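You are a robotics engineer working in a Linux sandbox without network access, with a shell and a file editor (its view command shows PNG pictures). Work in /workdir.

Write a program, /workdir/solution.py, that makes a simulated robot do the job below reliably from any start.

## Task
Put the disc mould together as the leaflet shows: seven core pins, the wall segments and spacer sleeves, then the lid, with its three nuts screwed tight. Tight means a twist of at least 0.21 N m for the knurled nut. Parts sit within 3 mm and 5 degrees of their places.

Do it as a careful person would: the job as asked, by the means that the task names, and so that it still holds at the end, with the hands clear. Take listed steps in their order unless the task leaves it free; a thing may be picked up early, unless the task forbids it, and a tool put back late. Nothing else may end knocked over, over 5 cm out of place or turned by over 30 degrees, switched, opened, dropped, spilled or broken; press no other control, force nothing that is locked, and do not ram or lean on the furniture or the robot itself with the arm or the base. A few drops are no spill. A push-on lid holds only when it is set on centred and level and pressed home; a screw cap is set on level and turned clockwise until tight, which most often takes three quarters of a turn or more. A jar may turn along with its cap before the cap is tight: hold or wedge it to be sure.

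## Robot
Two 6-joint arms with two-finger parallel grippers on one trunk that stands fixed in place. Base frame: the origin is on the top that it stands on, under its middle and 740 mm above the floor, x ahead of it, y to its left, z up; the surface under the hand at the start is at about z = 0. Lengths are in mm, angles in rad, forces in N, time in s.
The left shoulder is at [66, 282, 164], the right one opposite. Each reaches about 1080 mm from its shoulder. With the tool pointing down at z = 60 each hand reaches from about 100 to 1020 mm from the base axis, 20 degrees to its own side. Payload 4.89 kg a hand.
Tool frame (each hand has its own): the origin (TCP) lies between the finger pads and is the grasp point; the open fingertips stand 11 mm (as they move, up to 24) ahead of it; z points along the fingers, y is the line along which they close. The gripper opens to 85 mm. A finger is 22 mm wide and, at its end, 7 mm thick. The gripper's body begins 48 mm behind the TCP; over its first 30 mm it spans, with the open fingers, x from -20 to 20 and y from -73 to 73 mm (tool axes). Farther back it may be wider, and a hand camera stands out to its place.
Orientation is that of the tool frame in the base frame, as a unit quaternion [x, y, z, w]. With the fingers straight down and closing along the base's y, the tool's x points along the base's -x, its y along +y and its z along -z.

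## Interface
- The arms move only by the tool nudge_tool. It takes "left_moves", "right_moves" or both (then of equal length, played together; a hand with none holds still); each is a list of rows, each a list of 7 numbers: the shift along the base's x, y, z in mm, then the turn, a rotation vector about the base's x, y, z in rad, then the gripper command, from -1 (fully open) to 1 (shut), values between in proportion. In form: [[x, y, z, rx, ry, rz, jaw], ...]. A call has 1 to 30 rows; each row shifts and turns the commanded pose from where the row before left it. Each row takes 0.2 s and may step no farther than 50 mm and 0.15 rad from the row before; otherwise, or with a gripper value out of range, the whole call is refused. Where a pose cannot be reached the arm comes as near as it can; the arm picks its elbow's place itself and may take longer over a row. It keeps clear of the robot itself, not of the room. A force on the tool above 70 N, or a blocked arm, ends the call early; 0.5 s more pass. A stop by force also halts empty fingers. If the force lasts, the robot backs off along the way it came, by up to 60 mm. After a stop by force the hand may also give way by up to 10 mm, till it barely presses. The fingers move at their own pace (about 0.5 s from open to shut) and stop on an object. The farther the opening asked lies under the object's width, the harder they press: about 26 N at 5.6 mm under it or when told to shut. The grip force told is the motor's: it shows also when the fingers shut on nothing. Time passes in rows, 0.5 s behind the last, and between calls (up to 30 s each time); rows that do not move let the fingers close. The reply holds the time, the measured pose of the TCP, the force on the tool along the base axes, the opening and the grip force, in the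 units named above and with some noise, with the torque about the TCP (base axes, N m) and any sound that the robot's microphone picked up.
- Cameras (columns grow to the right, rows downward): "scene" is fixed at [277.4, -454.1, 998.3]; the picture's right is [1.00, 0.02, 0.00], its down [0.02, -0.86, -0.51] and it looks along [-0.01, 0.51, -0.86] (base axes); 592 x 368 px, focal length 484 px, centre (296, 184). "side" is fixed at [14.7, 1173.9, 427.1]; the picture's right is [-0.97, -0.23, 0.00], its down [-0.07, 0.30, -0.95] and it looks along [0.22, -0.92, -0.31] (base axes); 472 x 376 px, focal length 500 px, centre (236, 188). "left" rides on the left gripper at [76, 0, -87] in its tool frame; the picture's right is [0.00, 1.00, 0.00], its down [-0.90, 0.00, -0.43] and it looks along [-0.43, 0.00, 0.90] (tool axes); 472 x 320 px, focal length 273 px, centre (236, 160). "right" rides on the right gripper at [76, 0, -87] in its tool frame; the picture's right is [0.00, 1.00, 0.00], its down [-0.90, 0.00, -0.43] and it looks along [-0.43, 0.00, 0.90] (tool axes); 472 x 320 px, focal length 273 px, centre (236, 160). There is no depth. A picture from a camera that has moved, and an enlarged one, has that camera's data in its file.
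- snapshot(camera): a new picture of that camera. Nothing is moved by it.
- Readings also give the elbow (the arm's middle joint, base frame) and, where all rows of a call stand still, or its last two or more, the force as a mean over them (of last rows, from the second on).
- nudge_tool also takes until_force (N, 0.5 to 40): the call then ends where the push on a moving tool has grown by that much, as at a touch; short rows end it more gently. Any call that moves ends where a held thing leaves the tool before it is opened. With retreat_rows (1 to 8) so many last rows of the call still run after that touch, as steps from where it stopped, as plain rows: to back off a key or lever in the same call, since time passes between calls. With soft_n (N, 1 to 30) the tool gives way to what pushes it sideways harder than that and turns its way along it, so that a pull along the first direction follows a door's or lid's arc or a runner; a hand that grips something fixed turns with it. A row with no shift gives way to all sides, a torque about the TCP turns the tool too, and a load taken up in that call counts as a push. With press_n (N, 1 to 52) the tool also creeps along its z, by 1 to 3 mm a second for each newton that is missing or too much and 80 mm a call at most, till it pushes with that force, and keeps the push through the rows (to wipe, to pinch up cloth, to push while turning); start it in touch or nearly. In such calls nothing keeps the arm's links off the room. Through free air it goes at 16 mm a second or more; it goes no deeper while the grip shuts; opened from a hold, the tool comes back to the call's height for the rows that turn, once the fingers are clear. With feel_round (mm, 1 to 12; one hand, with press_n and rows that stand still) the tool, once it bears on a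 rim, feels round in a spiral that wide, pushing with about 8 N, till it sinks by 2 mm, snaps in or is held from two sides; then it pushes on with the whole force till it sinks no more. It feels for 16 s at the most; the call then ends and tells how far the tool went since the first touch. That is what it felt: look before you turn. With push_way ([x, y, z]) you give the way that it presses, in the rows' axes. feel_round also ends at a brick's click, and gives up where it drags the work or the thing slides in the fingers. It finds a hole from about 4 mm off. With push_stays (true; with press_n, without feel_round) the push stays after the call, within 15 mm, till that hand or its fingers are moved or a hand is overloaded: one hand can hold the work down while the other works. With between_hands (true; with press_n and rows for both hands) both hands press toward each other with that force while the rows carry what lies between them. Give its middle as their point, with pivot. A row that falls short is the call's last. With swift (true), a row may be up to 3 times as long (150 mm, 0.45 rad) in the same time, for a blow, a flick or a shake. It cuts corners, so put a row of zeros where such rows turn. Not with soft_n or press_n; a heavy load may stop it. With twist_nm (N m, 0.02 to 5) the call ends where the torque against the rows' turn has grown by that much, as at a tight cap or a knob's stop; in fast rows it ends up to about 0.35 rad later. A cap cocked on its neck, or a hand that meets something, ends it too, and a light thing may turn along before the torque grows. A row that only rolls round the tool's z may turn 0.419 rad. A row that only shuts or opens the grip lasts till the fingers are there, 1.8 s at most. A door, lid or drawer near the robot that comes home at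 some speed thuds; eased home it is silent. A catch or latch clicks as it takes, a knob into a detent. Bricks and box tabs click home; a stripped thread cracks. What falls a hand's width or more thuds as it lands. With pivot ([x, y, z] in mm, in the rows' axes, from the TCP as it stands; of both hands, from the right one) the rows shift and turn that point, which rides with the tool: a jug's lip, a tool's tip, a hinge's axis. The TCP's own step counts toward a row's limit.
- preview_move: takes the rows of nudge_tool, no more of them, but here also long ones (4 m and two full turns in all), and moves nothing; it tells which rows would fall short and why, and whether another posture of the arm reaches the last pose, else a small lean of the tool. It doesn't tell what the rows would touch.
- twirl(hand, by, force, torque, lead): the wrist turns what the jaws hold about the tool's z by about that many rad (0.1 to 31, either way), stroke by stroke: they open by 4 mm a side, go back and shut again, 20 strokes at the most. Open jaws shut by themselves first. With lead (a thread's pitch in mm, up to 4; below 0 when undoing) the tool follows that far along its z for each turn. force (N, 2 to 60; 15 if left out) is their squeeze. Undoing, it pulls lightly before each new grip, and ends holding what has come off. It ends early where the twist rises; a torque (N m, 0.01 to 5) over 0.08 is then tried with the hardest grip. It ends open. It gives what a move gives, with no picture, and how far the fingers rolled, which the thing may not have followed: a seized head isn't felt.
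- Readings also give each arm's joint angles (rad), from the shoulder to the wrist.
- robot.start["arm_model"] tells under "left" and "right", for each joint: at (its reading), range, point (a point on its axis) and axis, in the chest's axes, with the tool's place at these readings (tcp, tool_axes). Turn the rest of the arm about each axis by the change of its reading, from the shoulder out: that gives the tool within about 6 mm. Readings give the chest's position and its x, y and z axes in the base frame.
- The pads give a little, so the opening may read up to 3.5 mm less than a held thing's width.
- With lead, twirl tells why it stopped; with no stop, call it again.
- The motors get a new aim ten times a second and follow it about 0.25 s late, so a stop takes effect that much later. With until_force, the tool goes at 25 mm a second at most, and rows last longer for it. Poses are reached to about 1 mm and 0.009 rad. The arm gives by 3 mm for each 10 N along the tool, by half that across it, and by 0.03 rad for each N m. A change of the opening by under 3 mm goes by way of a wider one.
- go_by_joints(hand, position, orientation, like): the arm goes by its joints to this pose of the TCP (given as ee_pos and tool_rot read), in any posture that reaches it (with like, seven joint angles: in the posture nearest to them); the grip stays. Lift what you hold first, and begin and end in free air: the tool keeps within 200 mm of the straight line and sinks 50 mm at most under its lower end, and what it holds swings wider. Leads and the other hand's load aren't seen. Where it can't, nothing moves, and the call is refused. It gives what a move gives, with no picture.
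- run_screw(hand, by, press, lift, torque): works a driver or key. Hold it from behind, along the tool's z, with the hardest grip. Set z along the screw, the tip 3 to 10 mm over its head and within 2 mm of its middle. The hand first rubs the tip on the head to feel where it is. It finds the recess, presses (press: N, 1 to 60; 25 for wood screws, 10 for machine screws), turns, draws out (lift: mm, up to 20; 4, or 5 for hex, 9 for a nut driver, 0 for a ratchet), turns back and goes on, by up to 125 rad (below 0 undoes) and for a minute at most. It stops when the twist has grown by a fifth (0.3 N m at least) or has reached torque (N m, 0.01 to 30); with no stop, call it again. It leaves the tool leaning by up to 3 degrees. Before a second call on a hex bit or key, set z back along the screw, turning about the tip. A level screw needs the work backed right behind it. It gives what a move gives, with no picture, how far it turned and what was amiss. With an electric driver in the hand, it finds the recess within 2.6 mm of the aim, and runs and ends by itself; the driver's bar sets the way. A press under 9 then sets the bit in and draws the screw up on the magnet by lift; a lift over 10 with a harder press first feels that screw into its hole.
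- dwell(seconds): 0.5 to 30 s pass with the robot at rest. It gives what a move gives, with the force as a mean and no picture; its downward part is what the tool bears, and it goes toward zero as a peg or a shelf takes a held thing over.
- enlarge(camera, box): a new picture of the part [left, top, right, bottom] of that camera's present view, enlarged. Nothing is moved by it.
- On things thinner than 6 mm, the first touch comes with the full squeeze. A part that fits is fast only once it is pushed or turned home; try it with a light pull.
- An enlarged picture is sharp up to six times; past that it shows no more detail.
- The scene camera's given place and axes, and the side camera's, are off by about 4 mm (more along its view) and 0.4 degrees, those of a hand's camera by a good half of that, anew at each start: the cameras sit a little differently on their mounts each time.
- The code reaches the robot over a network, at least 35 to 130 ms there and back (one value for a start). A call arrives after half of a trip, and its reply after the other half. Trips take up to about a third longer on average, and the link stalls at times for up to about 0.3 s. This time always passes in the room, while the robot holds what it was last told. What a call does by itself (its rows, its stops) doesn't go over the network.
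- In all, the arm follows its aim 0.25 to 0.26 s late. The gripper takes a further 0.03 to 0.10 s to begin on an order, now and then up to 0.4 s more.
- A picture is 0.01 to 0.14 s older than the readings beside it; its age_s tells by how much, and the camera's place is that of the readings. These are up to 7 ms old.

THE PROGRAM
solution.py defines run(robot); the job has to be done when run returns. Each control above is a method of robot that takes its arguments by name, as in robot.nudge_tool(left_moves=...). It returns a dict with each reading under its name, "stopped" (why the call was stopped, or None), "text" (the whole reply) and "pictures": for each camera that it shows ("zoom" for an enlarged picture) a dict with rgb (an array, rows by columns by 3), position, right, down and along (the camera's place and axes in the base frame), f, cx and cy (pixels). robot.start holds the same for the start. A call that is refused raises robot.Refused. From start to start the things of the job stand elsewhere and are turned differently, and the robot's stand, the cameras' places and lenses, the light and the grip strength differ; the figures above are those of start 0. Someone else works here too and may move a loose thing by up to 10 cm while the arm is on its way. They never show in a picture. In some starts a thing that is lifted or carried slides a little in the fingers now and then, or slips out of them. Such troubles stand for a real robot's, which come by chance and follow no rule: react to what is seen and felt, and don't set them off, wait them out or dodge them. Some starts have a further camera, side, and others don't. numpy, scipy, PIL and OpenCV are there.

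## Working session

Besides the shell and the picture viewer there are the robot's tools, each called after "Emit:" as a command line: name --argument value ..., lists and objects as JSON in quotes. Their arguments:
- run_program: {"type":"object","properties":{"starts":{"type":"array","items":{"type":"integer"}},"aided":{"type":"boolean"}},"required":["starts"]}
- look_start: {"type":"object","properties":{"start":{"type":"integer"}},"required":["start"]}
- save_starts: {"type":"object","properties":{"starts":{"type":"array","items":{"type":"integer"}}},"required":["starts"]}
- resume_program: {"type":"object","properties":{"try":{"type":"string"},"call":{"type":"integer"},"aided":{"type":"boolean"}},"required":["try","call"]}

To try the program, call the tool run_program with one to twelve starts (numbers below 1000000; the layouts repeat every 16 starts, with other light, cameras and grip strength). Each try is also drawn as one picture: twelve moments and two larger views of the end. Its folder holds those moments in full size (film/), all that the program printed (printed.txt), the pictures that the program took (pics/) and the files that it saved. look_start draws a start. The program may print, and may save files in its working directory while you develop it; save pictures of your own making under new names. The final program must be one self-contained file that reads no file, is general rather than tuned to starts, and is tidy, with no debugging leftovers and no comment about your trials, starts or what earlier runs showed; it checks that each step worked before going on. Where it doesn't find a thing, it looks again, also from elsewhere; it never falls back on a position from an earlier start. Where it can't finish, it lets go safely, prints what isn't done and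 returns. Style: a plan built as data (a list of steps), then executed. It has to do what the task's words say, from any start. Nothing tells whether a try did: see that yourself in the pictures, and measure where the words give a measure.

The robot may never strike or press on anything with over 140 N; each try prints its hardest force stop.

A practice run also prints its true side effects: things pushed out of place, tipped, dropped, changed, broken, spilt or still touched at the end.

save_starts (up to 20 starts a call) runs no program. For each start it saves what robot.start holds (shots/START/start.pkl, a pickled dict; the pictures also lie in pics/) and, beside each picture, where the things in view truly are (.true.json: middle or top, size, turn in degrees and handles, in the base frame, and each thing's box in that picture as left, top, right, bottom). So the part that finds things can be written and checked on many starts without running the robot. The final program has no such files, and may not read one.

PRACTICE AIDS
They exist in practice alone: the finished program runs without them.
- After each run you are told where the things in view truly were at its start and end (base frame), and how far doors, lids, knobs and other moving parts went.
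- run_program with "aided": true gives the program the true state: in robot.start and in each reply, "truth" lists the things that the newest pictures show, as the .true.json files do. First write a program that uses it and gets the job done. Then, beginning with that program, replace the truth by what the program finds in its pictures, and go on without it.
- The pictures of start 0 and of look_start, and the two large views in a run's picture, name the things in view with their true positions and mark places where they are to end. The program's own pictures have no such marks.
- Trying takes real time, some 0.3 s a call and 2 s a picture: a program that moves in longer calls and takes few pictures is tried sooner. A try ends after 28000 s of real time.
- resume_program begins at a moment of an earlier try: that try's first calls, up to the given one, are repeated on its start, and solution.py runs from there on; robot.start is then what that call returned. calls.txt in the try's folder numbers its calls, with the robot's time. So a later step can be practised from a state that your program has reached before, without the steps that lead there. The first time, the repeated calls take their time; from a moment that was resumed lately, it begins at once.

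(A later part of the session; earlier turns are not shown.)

View /workdir/dev/a.png

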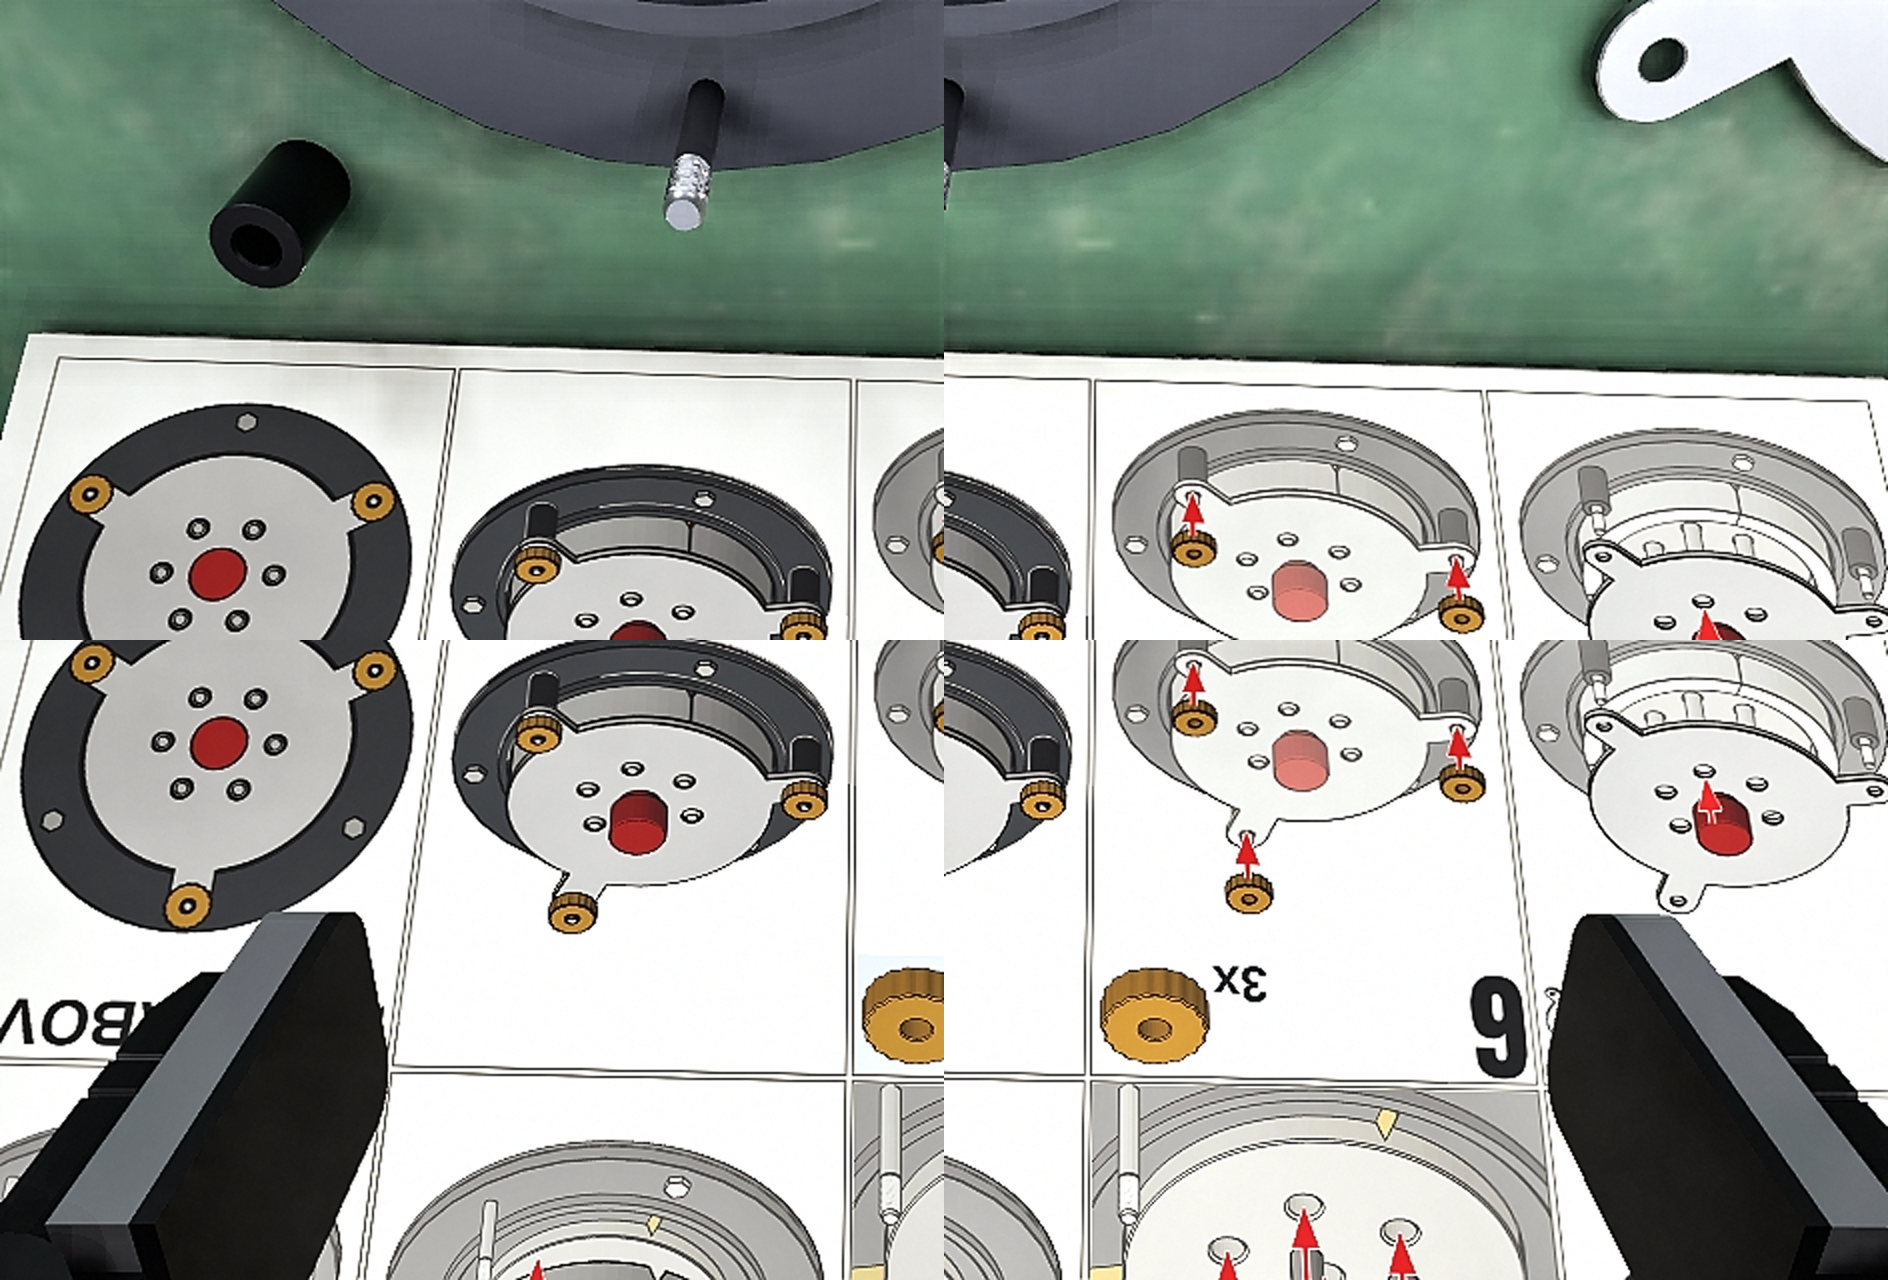

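View /workdir/dev/b.png

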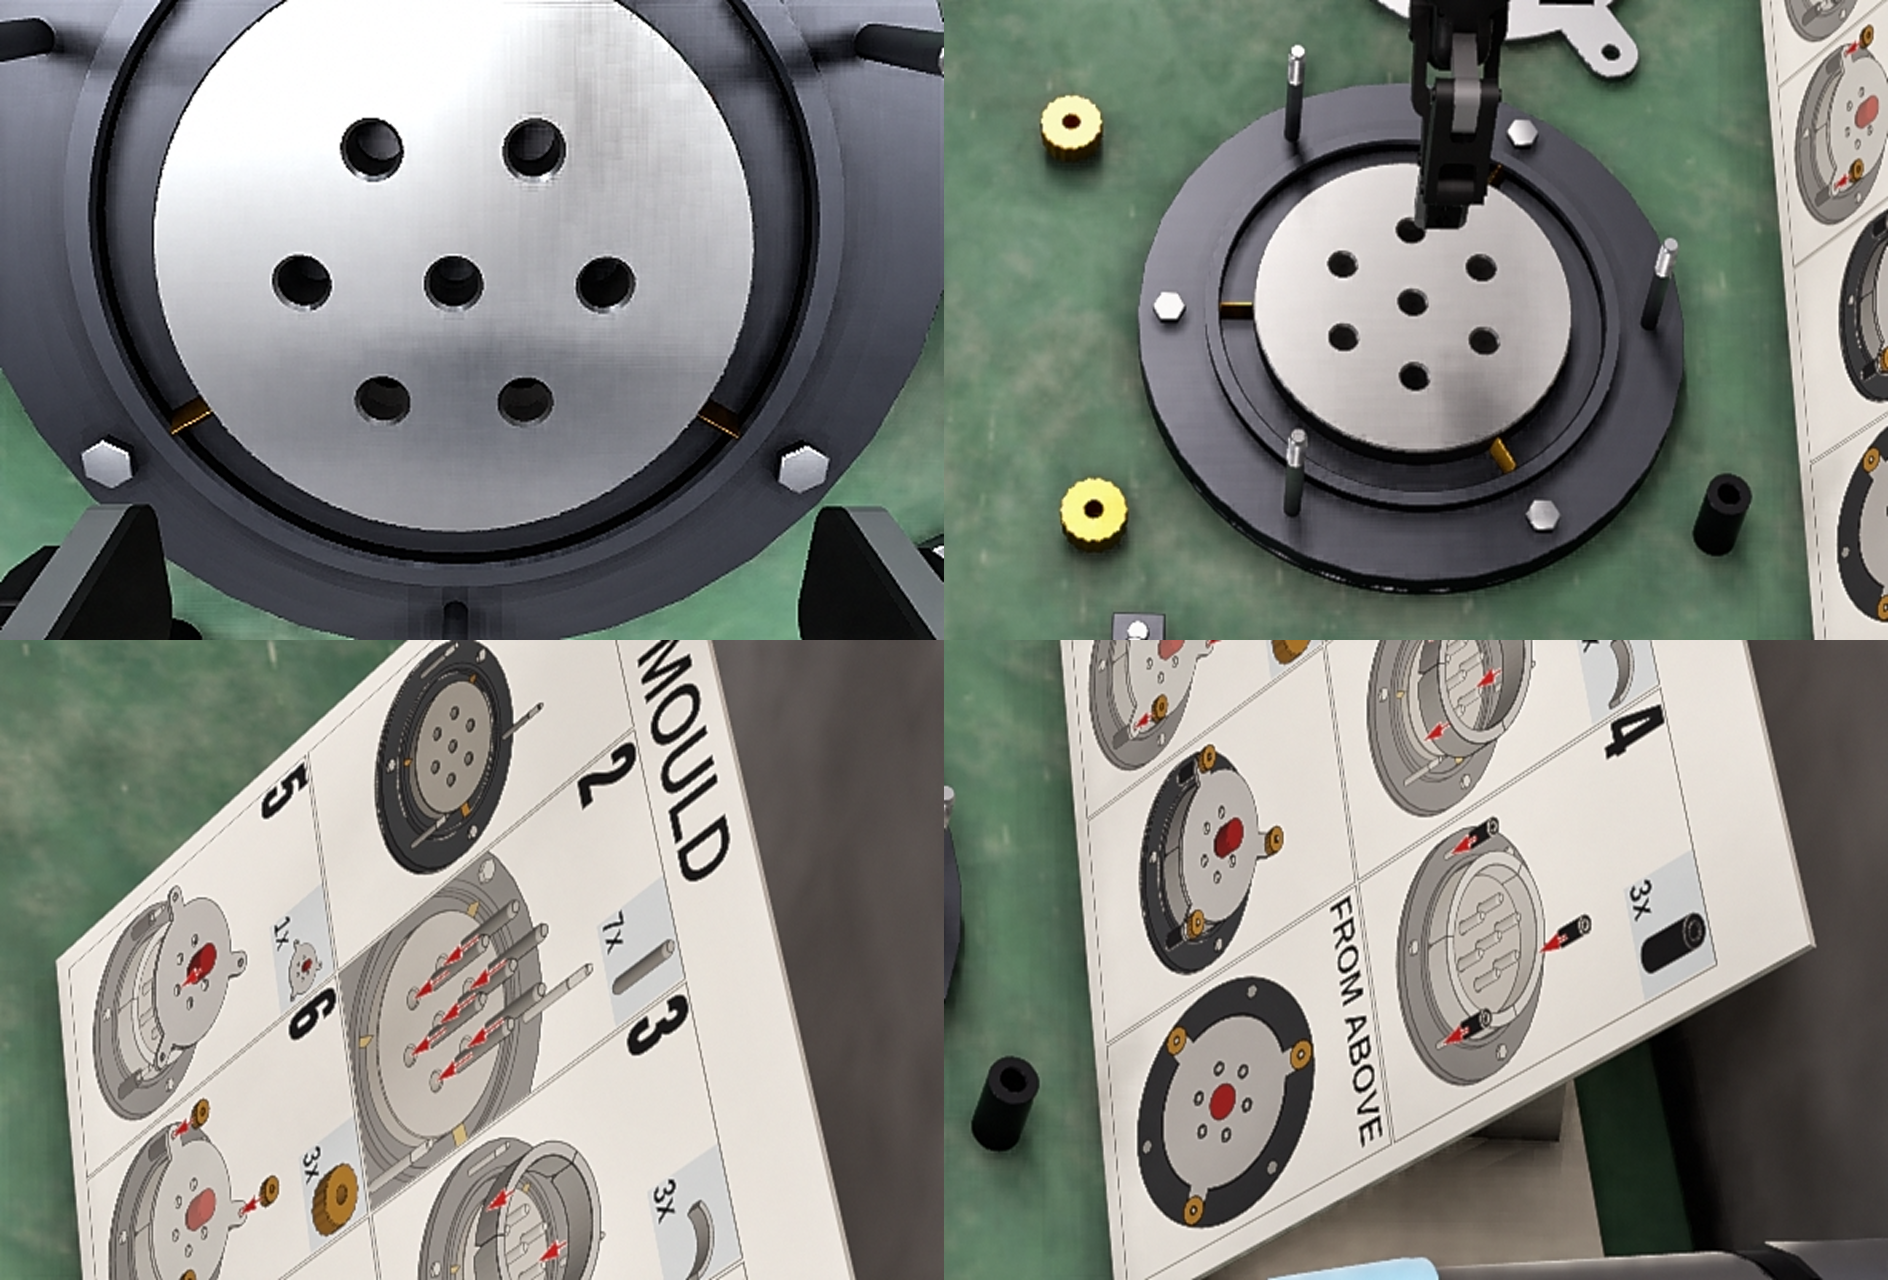

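View /workdir/dev/c.png

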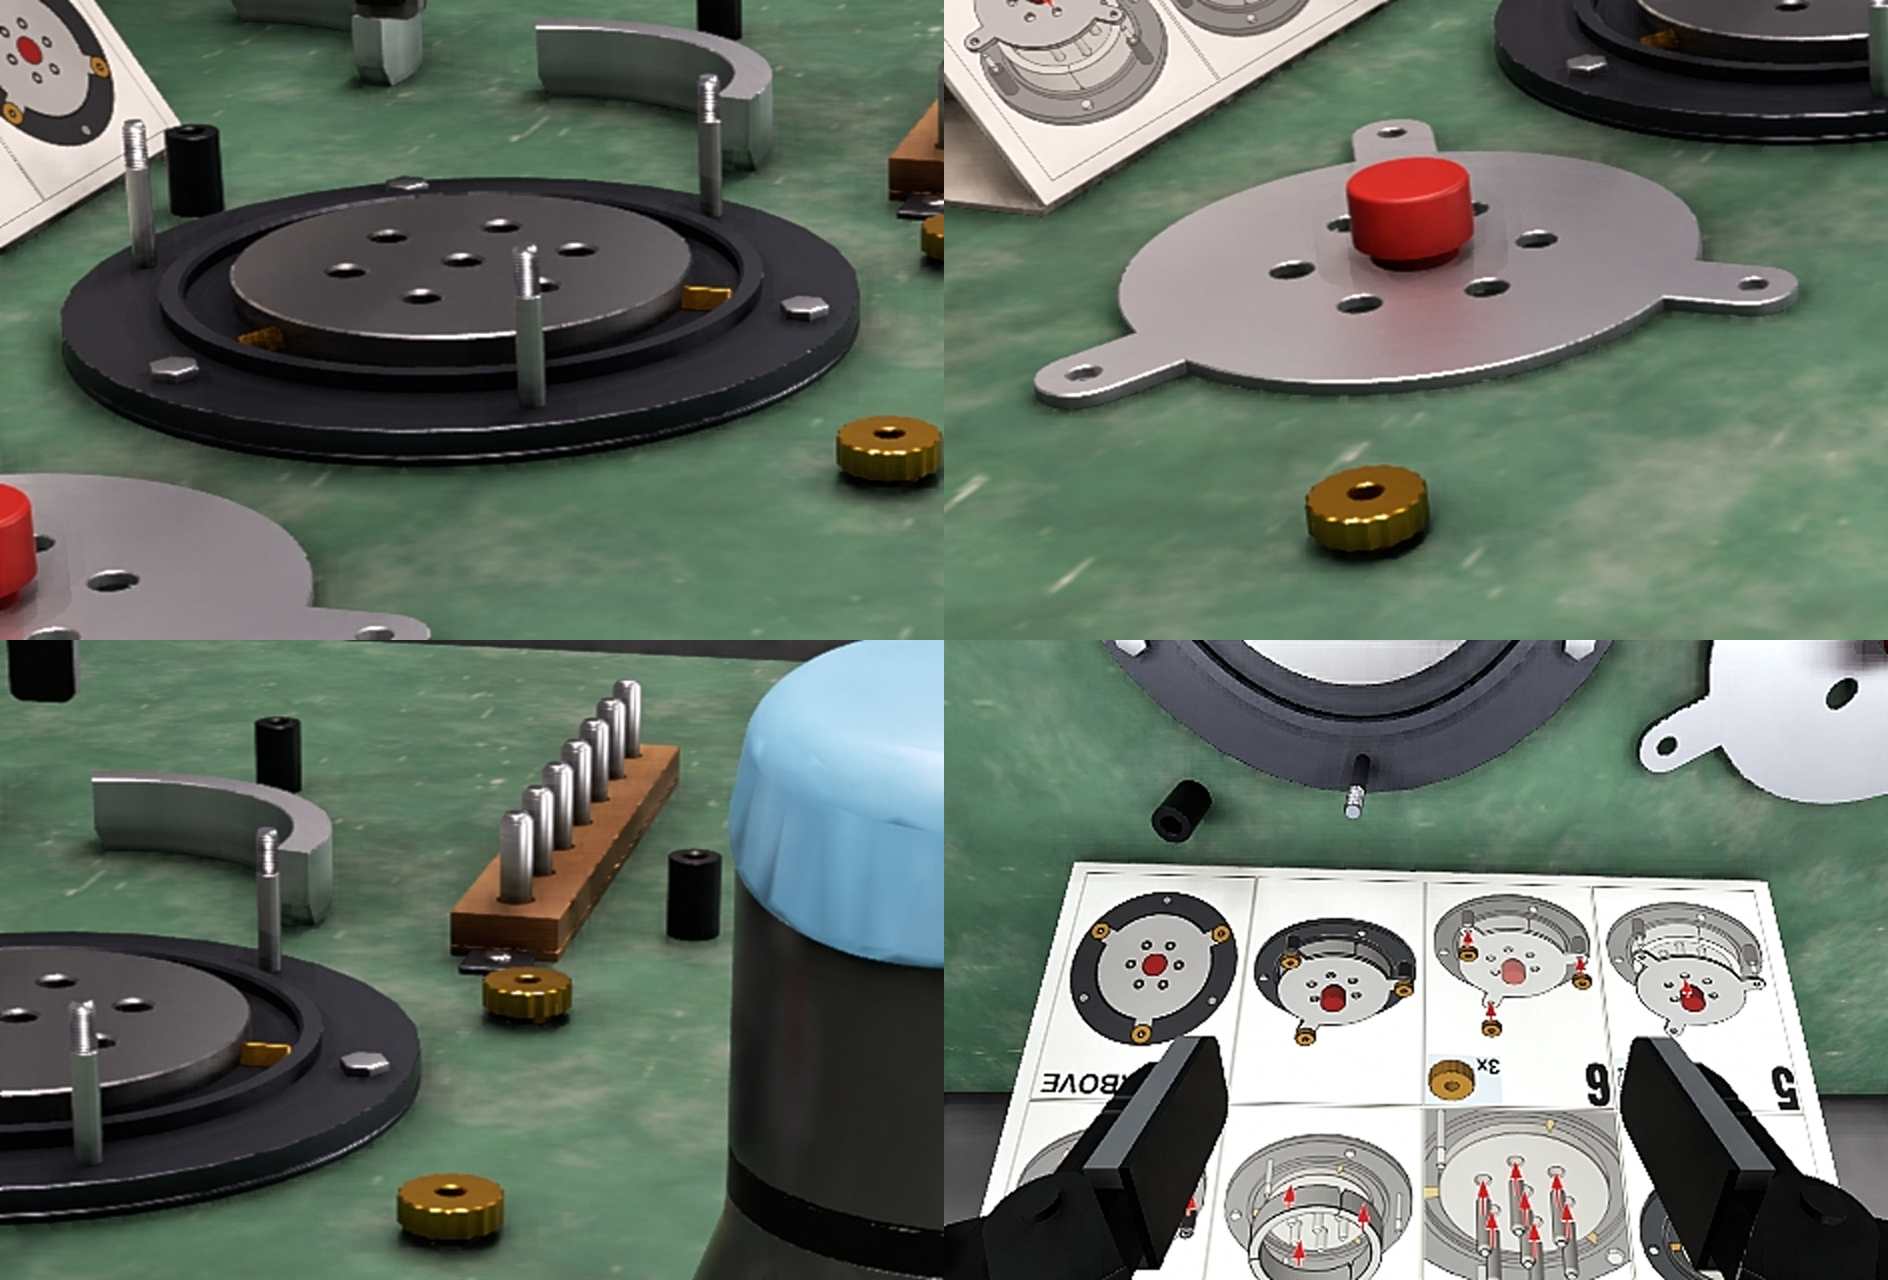

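```bash
cd /workdir
cat > solution.py <<'EOF'
import numpy as np, time, pickle
from scipy.spatial.transform import Rotation as Rot
np.set_printoptions(precision=2, suppress=True, linewidth=200)
def run(robot):
    S = {'r': robot.start}
    cmd = {h: (np.array(robot.start[h+'_ee_pos']), Rot.from_quat(robot.start[h+'_tool_rot'])) for h in ('left','right')}
    log=[]
    def rep(tag, hand, r):
        e = np.array(r[hand+'_ee_pos'])-cmd[hand][0]
        a = (Rot.from_quat(r[hand+'_tool_rot'])*cmd[hand][1].inv()).as_rotvec()*1000
        print(tag, hand, r['time'], 'err', e, a, r['stopped'], r[hand+'_contact_force'])
    def go(hand, pos, R=None, jaw=-1, still=0):
        p0,R0 = cmd[hand]
        R = R0 if R is None else R
        d = np.array(pos)-p0
        rv = (R*R0.inv()).as_rotvec()
        n = int(max(np.linalg.norm(d)/45, np.linalg.norm(rv)/0.14))+1
        r = robot.nudge_tool(**{hand+'_moves': [list(map(float,list(d/n)+list(rv/n)+[jaw]))]*n+[[0,0,0,0,0,0,jaw]]*still})
        cmd[hand]=(np.array(pos,float),R); S['r']=r
        rep('move %s'%np.round(d,1),hand,r)
        return r
    def dwell(hand):
        r=robot.dwell(seconds=0.5); S['r']=r; rep('  dwell',hand,r)
    def zoom(hand, P, k, tag):
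        s = robot.snapshot(camera=hand); c=s['pictures'][hand]
        log.append((tag,hand,{a:b for a,b in s.items() if a!='pictures'},S['r'],c))
        v=np.array(P)-c['position']; u=c['cx']+c['f']*(v@c['right'])/(v@c['along']); w=c['cy']+c['f']*(v@c['down'])/(v@c['along'])
        W,H=472/k,320/k
        x0=int(np.clip(u-W/2,0,472-W)); y0=int(np.clip(w-H/2,0,320-H))
        z=robot.enlarge(camera=hand, box=[x0,y0,int(x0+W),int(y0+H)])
        log.append((tag+'z',hand,{a:b for a,b in z.items() if a!='pictures'},S['r'],z['pictures']['zoom']))
    D = Rot.from_quat([0,1,0,0])
    def Y(a): return Rot.from_rotvec([0,0,np.radians(a)])*D
    C=np.array([378,207,24.])
    h='left'
    go(h,[380,205,150],D); dwell(h); dwell(h)
    for d in ([1,0,0],[1,0,0],[-1,0,0],[-1,0,0],[0,.5,0],[0,.5,0],[0,-.5,0],[0,0,-1],[0,0,0],[0,0,0]):
        go(h,cmd[h][0]+d)
    dwell(h)
    for a,z,back in ((0,150,0),(0,100,0),(0,100,30),(80,100,0),(80,180,0),(-80,180,0),(-80,100,0),(-130,120,0),(0,250,-30)):
        R=Y(a)
        go(h,[C[0],C[1],z]+R.apply([back,0,0]),R); dwell(h)
        zoom(h,C,2.0 if z<130 else 2.5,'base')
    print(log[-1][2])
    print(log[-2][2])
    pickle.dump(log,open('log.pkl','wb'))
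EOF
```

```text
(no output)
```

Emit:
run_program --starts '[0]'

```text
start 0: the program ran to its end; ended at 42 s after 50 calls; force stops 0; side effects: none; picture: runs/004_start0/film.png
truly, at the start (base frame, mm): core pin middle [255.0, 14.0, 32.0], turned 90.0 degrees; core pin middle [255.0, -24.0, 32.0], turned 90.0 degrees; core pin middle [255.0, -62.0, 32.0], turned 90.0 degrees; core pin middle [255.0, -100.0, 32.0], turned 90.0 degrees; core pin middle [255.0, -138.0, 32.0], turned 90.0 degrees; core pin middle [255.0, -176.0, 32.0], turned 90.0 degrees; core pin middle [255.0, -214.0, 32.0], turned 90.0 degrees; wall segment middle [380.0, -49.0, 18.0], turned 139.0 degrees; spacer sleeve middle [193.0, -12.0, 18.0], turned 31.0 degrees; wall segment middle [108.0, -125.0, 18.0], turned 63.0 degrees; spacer sleeve middle [401.0, -186.0, 18.0], turned -110.0 degrees; wall segment middle [555.0, -137.0, 18.0], turned 136.0 degrees; spacer sleeve middle [519.0, 103.0, 18.0], turned -46.0 degrees; mould lid middle [409.0, 453.0, 19.0], turned 92.0 degrees; knurled nut middle [233.0, 99.0, 8.0], turned 102.0 degrees; knurled nut middle [214.0, 301.0, 8.0], turned -180.0 degrees
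truly, at the end (base frame, mm): core pin middle [255.0, 14.0, 32.0], turned 90.0 degrees; core pin middle [255.0, -24.0, 32.0], turned 90.0 degrees; core pin middle [255.0, -62.0, 32.0], turned 90.0 degrees; core pin middle [255.0, -100.0, 32.0], turned 90.0 degrees; core pin middle [255.0, -138.0, 32.0], turned 90.0 degrees; core pin middle [255.0, -176.0, 32.0], turned 90.0 degrees; core pin middle [255.0, -214.0, 32.0], turned 90.0 degrees; wall segment middle [380.0, -49.0, 18.0], turned 139.0 degrees; spacer sleeve middle [193.0, -12.0, 18.0], turned 31.0 degrees; wall segment middle [108.0, -125.0, 18.0], turned 63.0 degrees; spacer sleeve middle [401.0, -186.0, 18.0], turned -110.0 degrees; wall segment middle [555.0, -137.0, 18.0], turned 136.0 degrees; spacer sleeve middle [519.0, 103.0, 18.0], turned -46.0 degrees; mould lid middle [409.0, 453.0, 19.0], turned 92.0 degrees; knurled nut middle [233.0, 99.0, 8.0], turned 102.0 degrees; knurled nut middle [214.0, 301.0, 8.0], turned -180.0 degrees
.3]
move [1. 0. 0.] left 5.3 err [ 0.1  0.8 -0.6] [0. 0. 0.] None [0.0, -0.6, -0.6]
move [-1.  0.  0.] left 6.1 err [ 0.2  0.8 -0.5] [0. 0. 0.] None [0.2, -0.4, 0.6]
move [-1.  0.  0.] left 6.9 err [ 0.1 -0.2 -0.8] [0. 0. 0.] None [-0.2, -0.1, -0.2]
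move [0.  0.5 0. ] left 7.6 err [ 0.1  0.  -0.1] [0. 0. 0.] None [0.3, -0.5, -0.1]
move [0.  0.5 0. ] left 8.4 err [ 0.2  0.3 -0.3] [0. 0. 0.] None [-0.4, -0.5, 0.1]
move [ 0.  -0.5  0. ] left 9.2 err [ 0.2  0.8 -0.3] [0. 0. 0.] None [0.6, -0.4, -0.1]
move [ 0.  0. -1.] left 10.0 err [ 0.2  0.  -0.4] [0. 0. 0.] None [0.4, -1.1, 0.3]
move [0. 0. 0.] left 10.8 err [ 0.1  0.  -0.3] [0. 0. 0.] None [-0.1, 0.7, 0.4]
move [0. 0. 0.] left 11.6 err [ 0.1  0.  -0.3] [0. 0. 0.] None [-0.3, -0.2, 0.3]
  dwell left 12.7 err [ 0.1  0.  -0.3] [0. 0. 0.] None [-0.1, -0.5, 0.1]
move [-2.   1.5  1. ] left 13.4 err [-0.1  0.5 -0.3] [-2.  0.  0.] None [0.7, -0.3, 0.6]
  dwell left 14.5 err [ 0.   0.5 -0.4] [0. 0. 0.] None [-0.3, -1.0, -0.2]
move [  0.   0. -50.] left 15.7 err [0.2 0.8 0.7] [0. 2. 0.] None [-0.6, 0.0, -0.5]
  dwell left 16.9 err [0.1 0.8 1. ] [0. 0. 0.] None [0.1, 0.1, -0.1]
move [-30.   0.   0.] left 17.8 err [-0.2  1.2  0.7] [ 0. -4.  0.] None [-0.2, -0.6, -0.1]
  dwell left 18.9 err [-0.1  1.1  0.5] [0. 0. 0.] None [0.6, 0.0, 0.4]
move [30.  0.  0.] left 21.6 err [0.4 0.4 0. ] [ 1.29 -1.53  0.38] None [0.5, 0.8, -0.5]
  dwell left 22.7 err [0.4 0.3 0. ] [ 1.29 -1.53 -2.43] None [0.1, 0.8, -0.4]
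move [ 0.  0. 80.] left 23.9 err [-0.2 -0.4  0.4] [ 1.04 -4.35 -2.43] None [-0.4, -0.2, -0.1]
  dwell left 24.9 err [ 0.  -0.5  0.3] [ 1.29 -1.53 -3.97] None [-0.3, -0.2, -0.1]
move [0. 0. 0.] left 29.7 err [ 0.8  0.  -0.3] [-4.6   3.86  3.97] None [0.5, -0.1, 0.4]
  dwell left 30.8 err [ 0.8  0.  -0.3] [-4.59  3.86  5.25] None [-0.2, 0.6, 1.0]
move [  0.   0. -80.] left 31.9 err [-0.2 -0.6 -0.8] [ 0.    0.   -0.38] None [-0.4, 0.4, 0.8]
  dwell left 33.0 err [-0.3 -0.4 -1.3] [-2.82 -0.25 -0.38] None [-0.4, 0.4, 0.6]
move [ 0.  0. 20.] left 35.1 err [ 1.1  0.5 -0.3] [-1.81 -0.84  2.76] None [-0.2, -0.4, -0.1]
  dwell left 36.2 err [ 1.   0.5 -0.4] [-1.81 -0.84  2.76] None [-0.6, -0.4, -1.0]
move [ 30.   0. 130.] left 40.3 err [ 1.4  0.5 -0.4] [2. 2. 2.] None [0.3, 0.4, 0.3]
  dwell left 41.4 err [ 1.4  0.5 -0.4] [ 2.  2. -2.] None [0.3, -0.2, 0.4]
{'stopped': None, 'text': '2.50 times; it has an f, cx and cy of its own', '2.50 times; it has an f, cx and cy of its own': ''}
{'stopped': None, 'text': 'taken', 'taken': ''}
```

```bash
cd /workdir; head -8 runs/004_start0/printed.txt; cat > dev/v.py <<'EOF'
import cv2,numpy as np
def sheet(ims,cols,path,scale=1.0,bgr=False):
    ims=[np.ascontiguousarray(i if bgr else i[:,:,::-1]) for i in ims]
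    h=max(i.shape[0] for i in ims); w=max(i.shape[1] for i in ims)
    out=np.zeros((-(-len(ims)//cols)*h,cols*w,3),np.uint8)
    for k,i in enumerate(ims):
        out[k//cols*h:k//cols*h+i.shape[0],k%cols*w:k%cols*w+i.shape[1]]=i
        cv2.putText(out,str(k),(k%cols*w+4,k//cols*h+16),0,0.55,(0,255,255),2)
    if scale!=1: out=cv2.resize(out,None,fx=scale,fy=scale,interpolation=cv2.INTER_CUBIC if scale>1 else cv2.INTER_AREA)
    cv2.imwrite(path,out)
EOF
python3 -c "
import pickle,sys,numpy as np
sys.path.insert(0,'dev')
from v import *
from scipy.spatial.transform import Rotation as Rot
np.set_printoptions(precision=4,suppress=True,linewidth=200)
L=pickle.load(open('runs/004_start0/log.pkl','rb'))
for t,h,_,r,c in L:
    R=Rot.from_quat(r[h+'_tool_rot']).as_matrix()
    print(t,R.T@(c['position']-r[h+'_ee_pos']),R.T@c['along'],R.T@c['right'],c['f'],c['cx'],c['cy'])
sheet([c['rgb'] for t,h,_,r,c in L if t[-1]=='z'],3,'dev/a.png')
"
```

```text
move [ -91.6  -98.5 -176.9] left 1.6 err [-0.2  0.6 -1. ] [4. 0. 0.] None [-0.6, 0.8, -0.7]
  dwell left 2.6 err [ 0.1  0.8 -0.7] [0. 0. 0.] None [0.3, -0.2, -0.3]
  dwell left 3.7 err [ 0.1  0.8 -0.7] [0. 0. 0.] None [0.0, 0.2, -0.3]
move [1. 0. 0.] left 4.5 err [ 0.1  1.1 -0.6] [0. 0. 0.] None [-0.5, 0.6, -0.3]
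move [1. 0. 0.] left 5.3 err [ 0.1  0.8 -0.6] [0. 0. 0.] None [0.0, -0.6, -0.6]
move [-1.  0.  0.] left 6.1 err [ 0.2  0.8 -0.5] [0. 0. 0.] None [0.2, -0.4, 0.6]
move [-1.  0.  0.] left 6.9 err [ 0.1 -0.2 -0.8] [0. 0. 0.] None [-0.2, -0.1, -0.2]
move [0.  0.5 0. ] left 7.6 err [ 0.1  0.  -0.1] [0. 0. 0.] None [0.3, -0.5, -0.1]
base [ 76.2  -0.6 -87.7] [-0.4313  0.0002  0.9022] [ 0.0003  1.     -0.0001] 273.1 236.0 160.0
basez [ 76.2  -0.6 -87.7] [-0.4313  0.0002  0.9022] [ 0.0003  1.     -0.0001] 682.8 238.5 232.5
base [ 76.4  -0.5 -87.7] [-0.4313  0.0002  0.9022] [0.0004 1.     0.    ] 273.1 236.0 160.0
basez [ 76.4  -0.5 -87.7] [-0.4313  0.0002  0.9022] [0.0004 1.     0.    ] 546.2 238.0 168.0
base [ 76.7  -0.4 -87.9] [-0.4313  0.0006  0.9022] [ 0.0008  1.     -0.0004] 273.1 236.0 160.0
basez [ 76.7  -0.4 -87.9] [-0.4313  0.0006  0.9022] [ 0.0008  1.     -0.0004] 546.2 240.0 90.0
base [ 76.0952   0.6795 -88.0177] [-0.4312 -0.0006  0.9023] [-0.0003  1.      0.0006] 273.1 236.0 160.0
basez [ 76.0952   0.6795 -88.0177] [-0.4312 -0.0006  0.9023] [-0.0003  1.      0.0006] 546.2 238.0 168.0
base [ 76.2128   0.6437 -87.718 ] [-0.4311  0.      0.9024] [0.0012 1.     0.0004] 273.1 236.0 160.0
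basez [ 76.2128   0.6437 -87.718 ] [-0.4311  0.      0.9024] [0.0012 1.     0.0004] 682.8 238.5 260.0
base [ 75.4032  -1.0707 -87.7864] [-0.429   0.001   0.9033] [ 0.001   1.     -0.0006] 273.1 236.0 160.0
basez [ 75.4032  -1.0707 -87.7864] [-0.429   0.001   0.9033] [ 0.001   1.     -0.0006] 682.8 236.0 262.5
base [ 75.1062  -0.6749 -87.7118] [-0.4287  0.0017  0.9034] [ 0.0001  1.     -0.0019] 273.1 236.0 160.0
basez [ 75.1062  -0.6749 -87.7118] [-0.4287  0.0017  0.9034] [ 0.0001  1.     -0.0019] 546.2 234.0 168.0
base [ 74.8013  -0.3236 -87.7642] [-0.4304  0.0005  0.9027] [-0.0003  1.     -0.0006] 273.1 236.0 160.0
basez [ 74.8781  -0.3877 -87.7643] [-0.4303  0.0006  0.9027] [-0.0003  1.0001 -0.0006] 546.2 238.0 190.0
base [ 76.2745  -0.4769 -87.6486] [-0.4313  0.0007  0.9021] [ 0.0006  1.     -0.0005] 273.1 236.0 160.0
basez [ 76.2745  -0.4769 -87.6486] [-0.4313  0.0007  0.9021] [ 0.0006  1.     -0.0005] 682.8 241.0 375.0
```

View /workdir/dev/a.png

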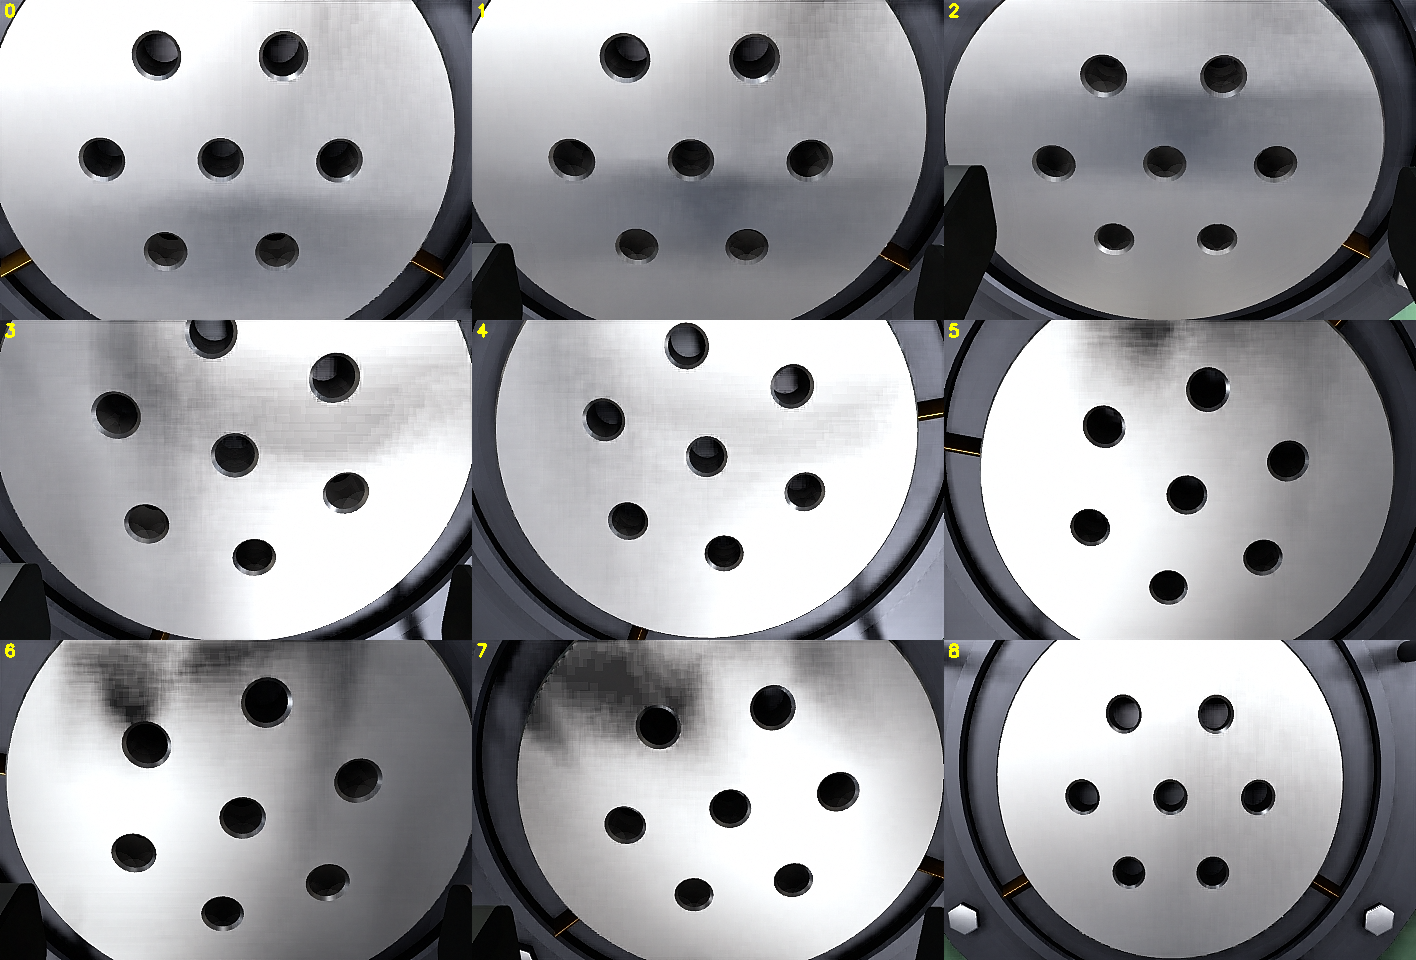

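```bash
cd /workdir; cat > dev/g.py <<'EOF'
import numpy as np, cv2, pickle
from scipy.spatial.transform import Rotation as Rot
from scipy.optimize import least_squares
from scipy.ndimage import map_coordinates
np.set_printoptions(precision=3,suppress=True,linewidth=200)
def camRT(c,corr=None):
    R=np.array([c['right'],c['down'],c['along']]).T
    u,_,vt=np.linalg.svd(R); R=u@vt
    p=np.array(c['position'],float)
    if corr is not None:
        p=p+R@corr[:3]; R=R@Rot.from_rotvec(corr[3:6]*1e-3).as_matrix()
    return R,p
def proj(c,P,corr=None):
    R,p=camRT(c,corr); v=(np.asarray(P,float)-p)@R
    return np.stack([c['cx']+c['f']*v[...,0]/v[...,2]-.5,c['cy']+c['f']*v[...,1]/v[...,2]-.5],-1)
def ray(c,uv,corr=None):
    R,p=camRT(c,corr); uv=np.asarray(uv,float)
    d=np.stack([(uv[...,0]+.5-c['cx'])/c['f'],(uv[...,1]+.5-c['cy'])/c['f'],np.ones(uv.shape[:-1])],-1)@R.T
    return p,d
def back(c,uv,z,corr=None):
    p,d=ray(c,uv,corr); return p+d*((z-p[2])/d[...,2])[...,None]
def circ(x,y,z,r,n=48,a0=0,a1=2*np.pi):
    a=np.linspace(a0,a1,n,endpoint=False)
    return np.stack([x+r*np.cos(a),y+r*np.sin(a),np.full(n,z,float)],-1)
def edges(c,P,N,rng,corr=None,pol=1):
    g=cv2.GaussianBlur(c['rgb'].astype(np.float32).mean(2),(0,0),0.7)
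    uv=proj(c,P,corr); T=np.cross([0,0,1],N); t=proj(c,P+.01*T,corr)-uv; n=np.stack([t[:,1],-t[:,0]],1); n/=np.linalg.norm(n,axis=1)[:,None]
    n*=np.sign(((proj(c,P+.01*N,corr)-uv)*n).sum(1))[:,None]
    s=np.arange(-rng,rng+.01,.25); Q=uv[:,None]+s[None,:,None]*n[:,None]
    I=map_coordinates(g,[Q[...,1],Q[...,0]],order=3,mode='nearest'); d=np.gradient(I,axis=1)*pol
    k=d.argmax(1); ok=(Q[...,0].min(1)>1)&(Q[...,0].max(1)<470)&(Q[...,1].min(1)>1)&(Q[...,1].max(1)<318)&(k>0)&(k<len(s)-1)&(d.max(1)>2)
    k=np.clip(k,1,len(s)-2); i=np.arange(len(k)); a,b,e=d[i,k-1],d[i,k],d[i,k+1]
    off=s[k]+.25*.5*(a-e)/np.minimum(a-2*b+e,-1e-6)
    return uv+off[:,None]*n,n,ok
EOF
cat > dev/fitbase.py <<'EOF'
import sys; sys.path.insert(0,'dev')
from g import *; from v import *
L=[x for x in pickle.load(open('runs/004_start0/log.pkl','rb')) if x[0][-1]=='z']
def model(p):
    x,y,z,a,rp,rh,rd,zd=p[:8]
    P=[];N=[]
    for k in range(7):
        r=rp*(k<6); b=a+k*np.pi/3
        P.append(circ(x+r*np.cos(b),y+r*np.sin(b),z,rh,24)); N.append(circ(0,0,0,1,24))
    P.append(circ(x,y,z+zd,rd,96)); N.append(-circ(0,0,0,1,96))
    return np.vstack(P),np.vstack(N)
import copy
for mode in ('cam','tool'):
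    C=[copy.copy(x[4]) for x in L]
    if mode=='tool':
        for c,x in zip(C,L):
            R,_=camRT(c); Rm=np.array([[0,1,0],[-.9022,0,-.4313],[-.4313,0,.9022]]).T
            c['position']=np.array(x[3]['left_ee_pos'])+R@Rm.T@np.array([75.6,0,-87.7])
    p=np.array([378,203,24,np.pi/2,38,7.5,74,0, 0,0,0,0,0,0.])
    for rng in (22,16,12,8,5,3,2,2):
        P,N=model(p); E=[edges(c,P,N,rng,p[8:]) for c in C]
        def res(q):
            P,_=model(q)
            return np.concatenate([((proj(c,P,q[8:])-e)*n).sum(1)[ok] for c,(e,n,ok) in zip(C,E)]+[q[8:11]/30,q[11:]/50])
        s=least_squares(res,p,loss='cauchy',f_scale=rng/6); p=s.x
        print(mode,rng,p,np.median(abs(s.fun)))
    P,_=model(p)
    for c,(e,n,ok) in zip(C,E):
        r=((proj(c,P,p[8:])-e)*n).sum(1); ok=ok&(abs(r)<1.5)
        print(np.linalg.lstsq(n[ok],r[ok],rcond=None)[0],end=' ')
    print()
EOF
python3 dev/fitbase.py
```

```text
cam 22 [379.283 199.656  45.802   1.572  38.132   6.837  74.171   0.999  -2.239  10.891 -13.295  -0.275   2.392  -1.48 ] 0.9820224336034605
cam 16 [379.324 199.61   29.685   1.572  38.102   7.297  74.245   0.734  -2.339   3.758   1.465  -0.613   3.11   -3.31 ] 0.45665273159874115
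cam 12 [379.379 199.625  26.233   1.572  38.063   7.332  74.205   0.517  -2.36    2.271   4.925  -0.27    3.376  -3.911] 0.34030804715149376
cam 8 [379.427 199.641  23.83    1.572  38.021   7.362  74.161   0.302  -2.377   1.238   7.44    0.056   3.582  -4.372] 0.24997449742928918
cam 5 [379.457 199.652  20.679   1.573  38.005   7.381  74.146   0.194  -2.439  -0.148  10.436   0.099   3.971  -4.934] 0.21923113356701043
cam 3 [379.482 199.663  18.785   1.573  37.998   7.398  74.133   0.109  -2.516  -0.986  12.26    0.154   4.4    -5.437] 0.17607814540578914
cam 2 [379.487 199.669  16.824   1.574  38.005   7.401  74.132   0.134  -2.578  -1.853  14.002   0.051   4.708  -5.794] 0.1730027359287825
cam 2 [379.487 199.669  16.885   1.574  38.004   7.401  74.132   0.132  -2.578  -1.826  13.949   0.054   4.707  -5.79 ] 0.17397991019352296
[ 0.25  -0.417] [0.555 0.576] [-0.15   0.013] [-0.076 -0.045] [-0.037  0.053] [0.089 0.38 ] [-0.381 -0.153] [ 0.108 -0.053] [-0.086 -0.097] 
tool 22 [379.969 200.008  25.72    1.573  38.026   6.836  74.08    0.822  -2.258   2.277   5.239   0.541   2.526  -3.134] 1.1058258739389992
tool 16 [380.01  199.96   15.981   1.572  38.018   7.284  74.168   0.569  -2.202  -2.063  14.205   0.339   2.373  -3.603] 0.4355209993942969
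tool 12 [380.065 199.976  13.09    1.572  37.967   7.318  74.115   0.316  -2.21   -3.31   17.234   0.707   2.557  -4.071] 0.32068309857928545
tool 8 [380.113 199.991  10.179   1.572  37.924   7.35   74.066   0.1    -2.22   -4.554  20.212   1.082   2.724  -4.475] 0.25329164833514445
tool 5 [380.139 199.998   7.95    1.572  37.907   7.369  74.041  -0.004  -2.212  -5.539  22.386   1.154   2.751  -4.67 ] 0.22599447197369188
tool 3 [380.147 200.      4.486   1.572  37.864   7.372  73.998  -0.12   -2.205  -6.969  25.746   1.6     2.725  -4.776] 0.18749954067010566
tool 2 [380.141 199.995   3.237   1.572  37.857   7.371  73.99   -0.132  -2.169  -7.503  26.901   1.64    2.516  -4.623] 0.1810112258749868
tool 2 [380.141 199.995   3.222   1.572  37.857   7.371  73.99   -0.133  -2.169  -7.509  26.915   1.641   2.519  -4.626] 0.18153818488451828
[-0.389 -0.03 ] [0.037 0.383] [-0.008 -0.256] [-0.024  0.227] [ 0.563 -0.337] [-0.098 -0.089] [ 0.193 -0.119] [-0.016 -0.014] [-0.002  0.144] 
```

```bash
cd /workdir; cat > dev/rect.py <<'EOF'
import sys; sys.path.insert(0,'dev')
from g import *; from v import *
ims=[]
for s in range(16):
    d=pickle.load(open(f'shots/{s}/start.pkl','rb'))
    xs=np.arange(900,-250,-4.); ys=np.arange(950,-950,-4.)
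    X,Y=np.meshgrid(xs,ys,indexing='ij'); P=np.stack([X,Y,0*X],-1)
    c=d['pictures']['scene']; uv=proj(c,P).astype(np.float32)
    im=cv2.remap(c['rgb'],uv[...,0],uv[...,1],cv2.INTER_LINEAR)
    for x in (0,700,800): cv2.line(im,(0,(900-x)//4),(999,(900-x)//4),(255,255,0),1)
    for y in (420,-420): cv2.circle(im,((950-y)//4,840//4),19,(255,0,0),1)
    ims.append(im)
    for h in ('left','right'):
        print(np.array(d['pictures'][h]['position'])-d[h+'_ee_pos'],end=' ')
    print()
sheet(ims,4,'dev/a.png')
EOF
python3 dev/rect.py
```

```text
[-76.1  -0.4  87.8] [-75.2  -0.1  87.3] 
[-75.9   0.   87.5] [-75.9   0.3  87.6] 
[-76.1   0.8  87.7] [-75.8  -0.4  87.3] 
[-75.8  -0.5  87.6] [-75.5   0.1  87.4] 
[-75.    0.   87.7] [-75.6   0.5  87.5] 
[-75.3  -0.6  87.5] [-75.6   0.   87.5] 
[-75.1  -0.7  87.5] [-75.5   0.   87.5] 
[-75.6   0.8  87.6] [-76.    0.3  87.5] 
[-75.4  -0.9  88. ] [-75.3   0.3  87.7] 
[-74.8  -0.1  88. ] [-75.3   0.4  87.8] 
[-76.   -0.4  87.9] [-75.2  -0.3  87.7] 
[-75.8  -0.9  88. ] [-75.    0.   87.8] 
[-75.2  -0.5  87.6] [-75.3   0.2  87.6] 
[-76.    0.6  87.6] [-76.2  -0.1  87.4] 
[-75.1   0.2  87.9] [-75.6   0.4  87.4] 
[-75.6  -0.7  87.4] [-75.6   0.   87.3] 
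```

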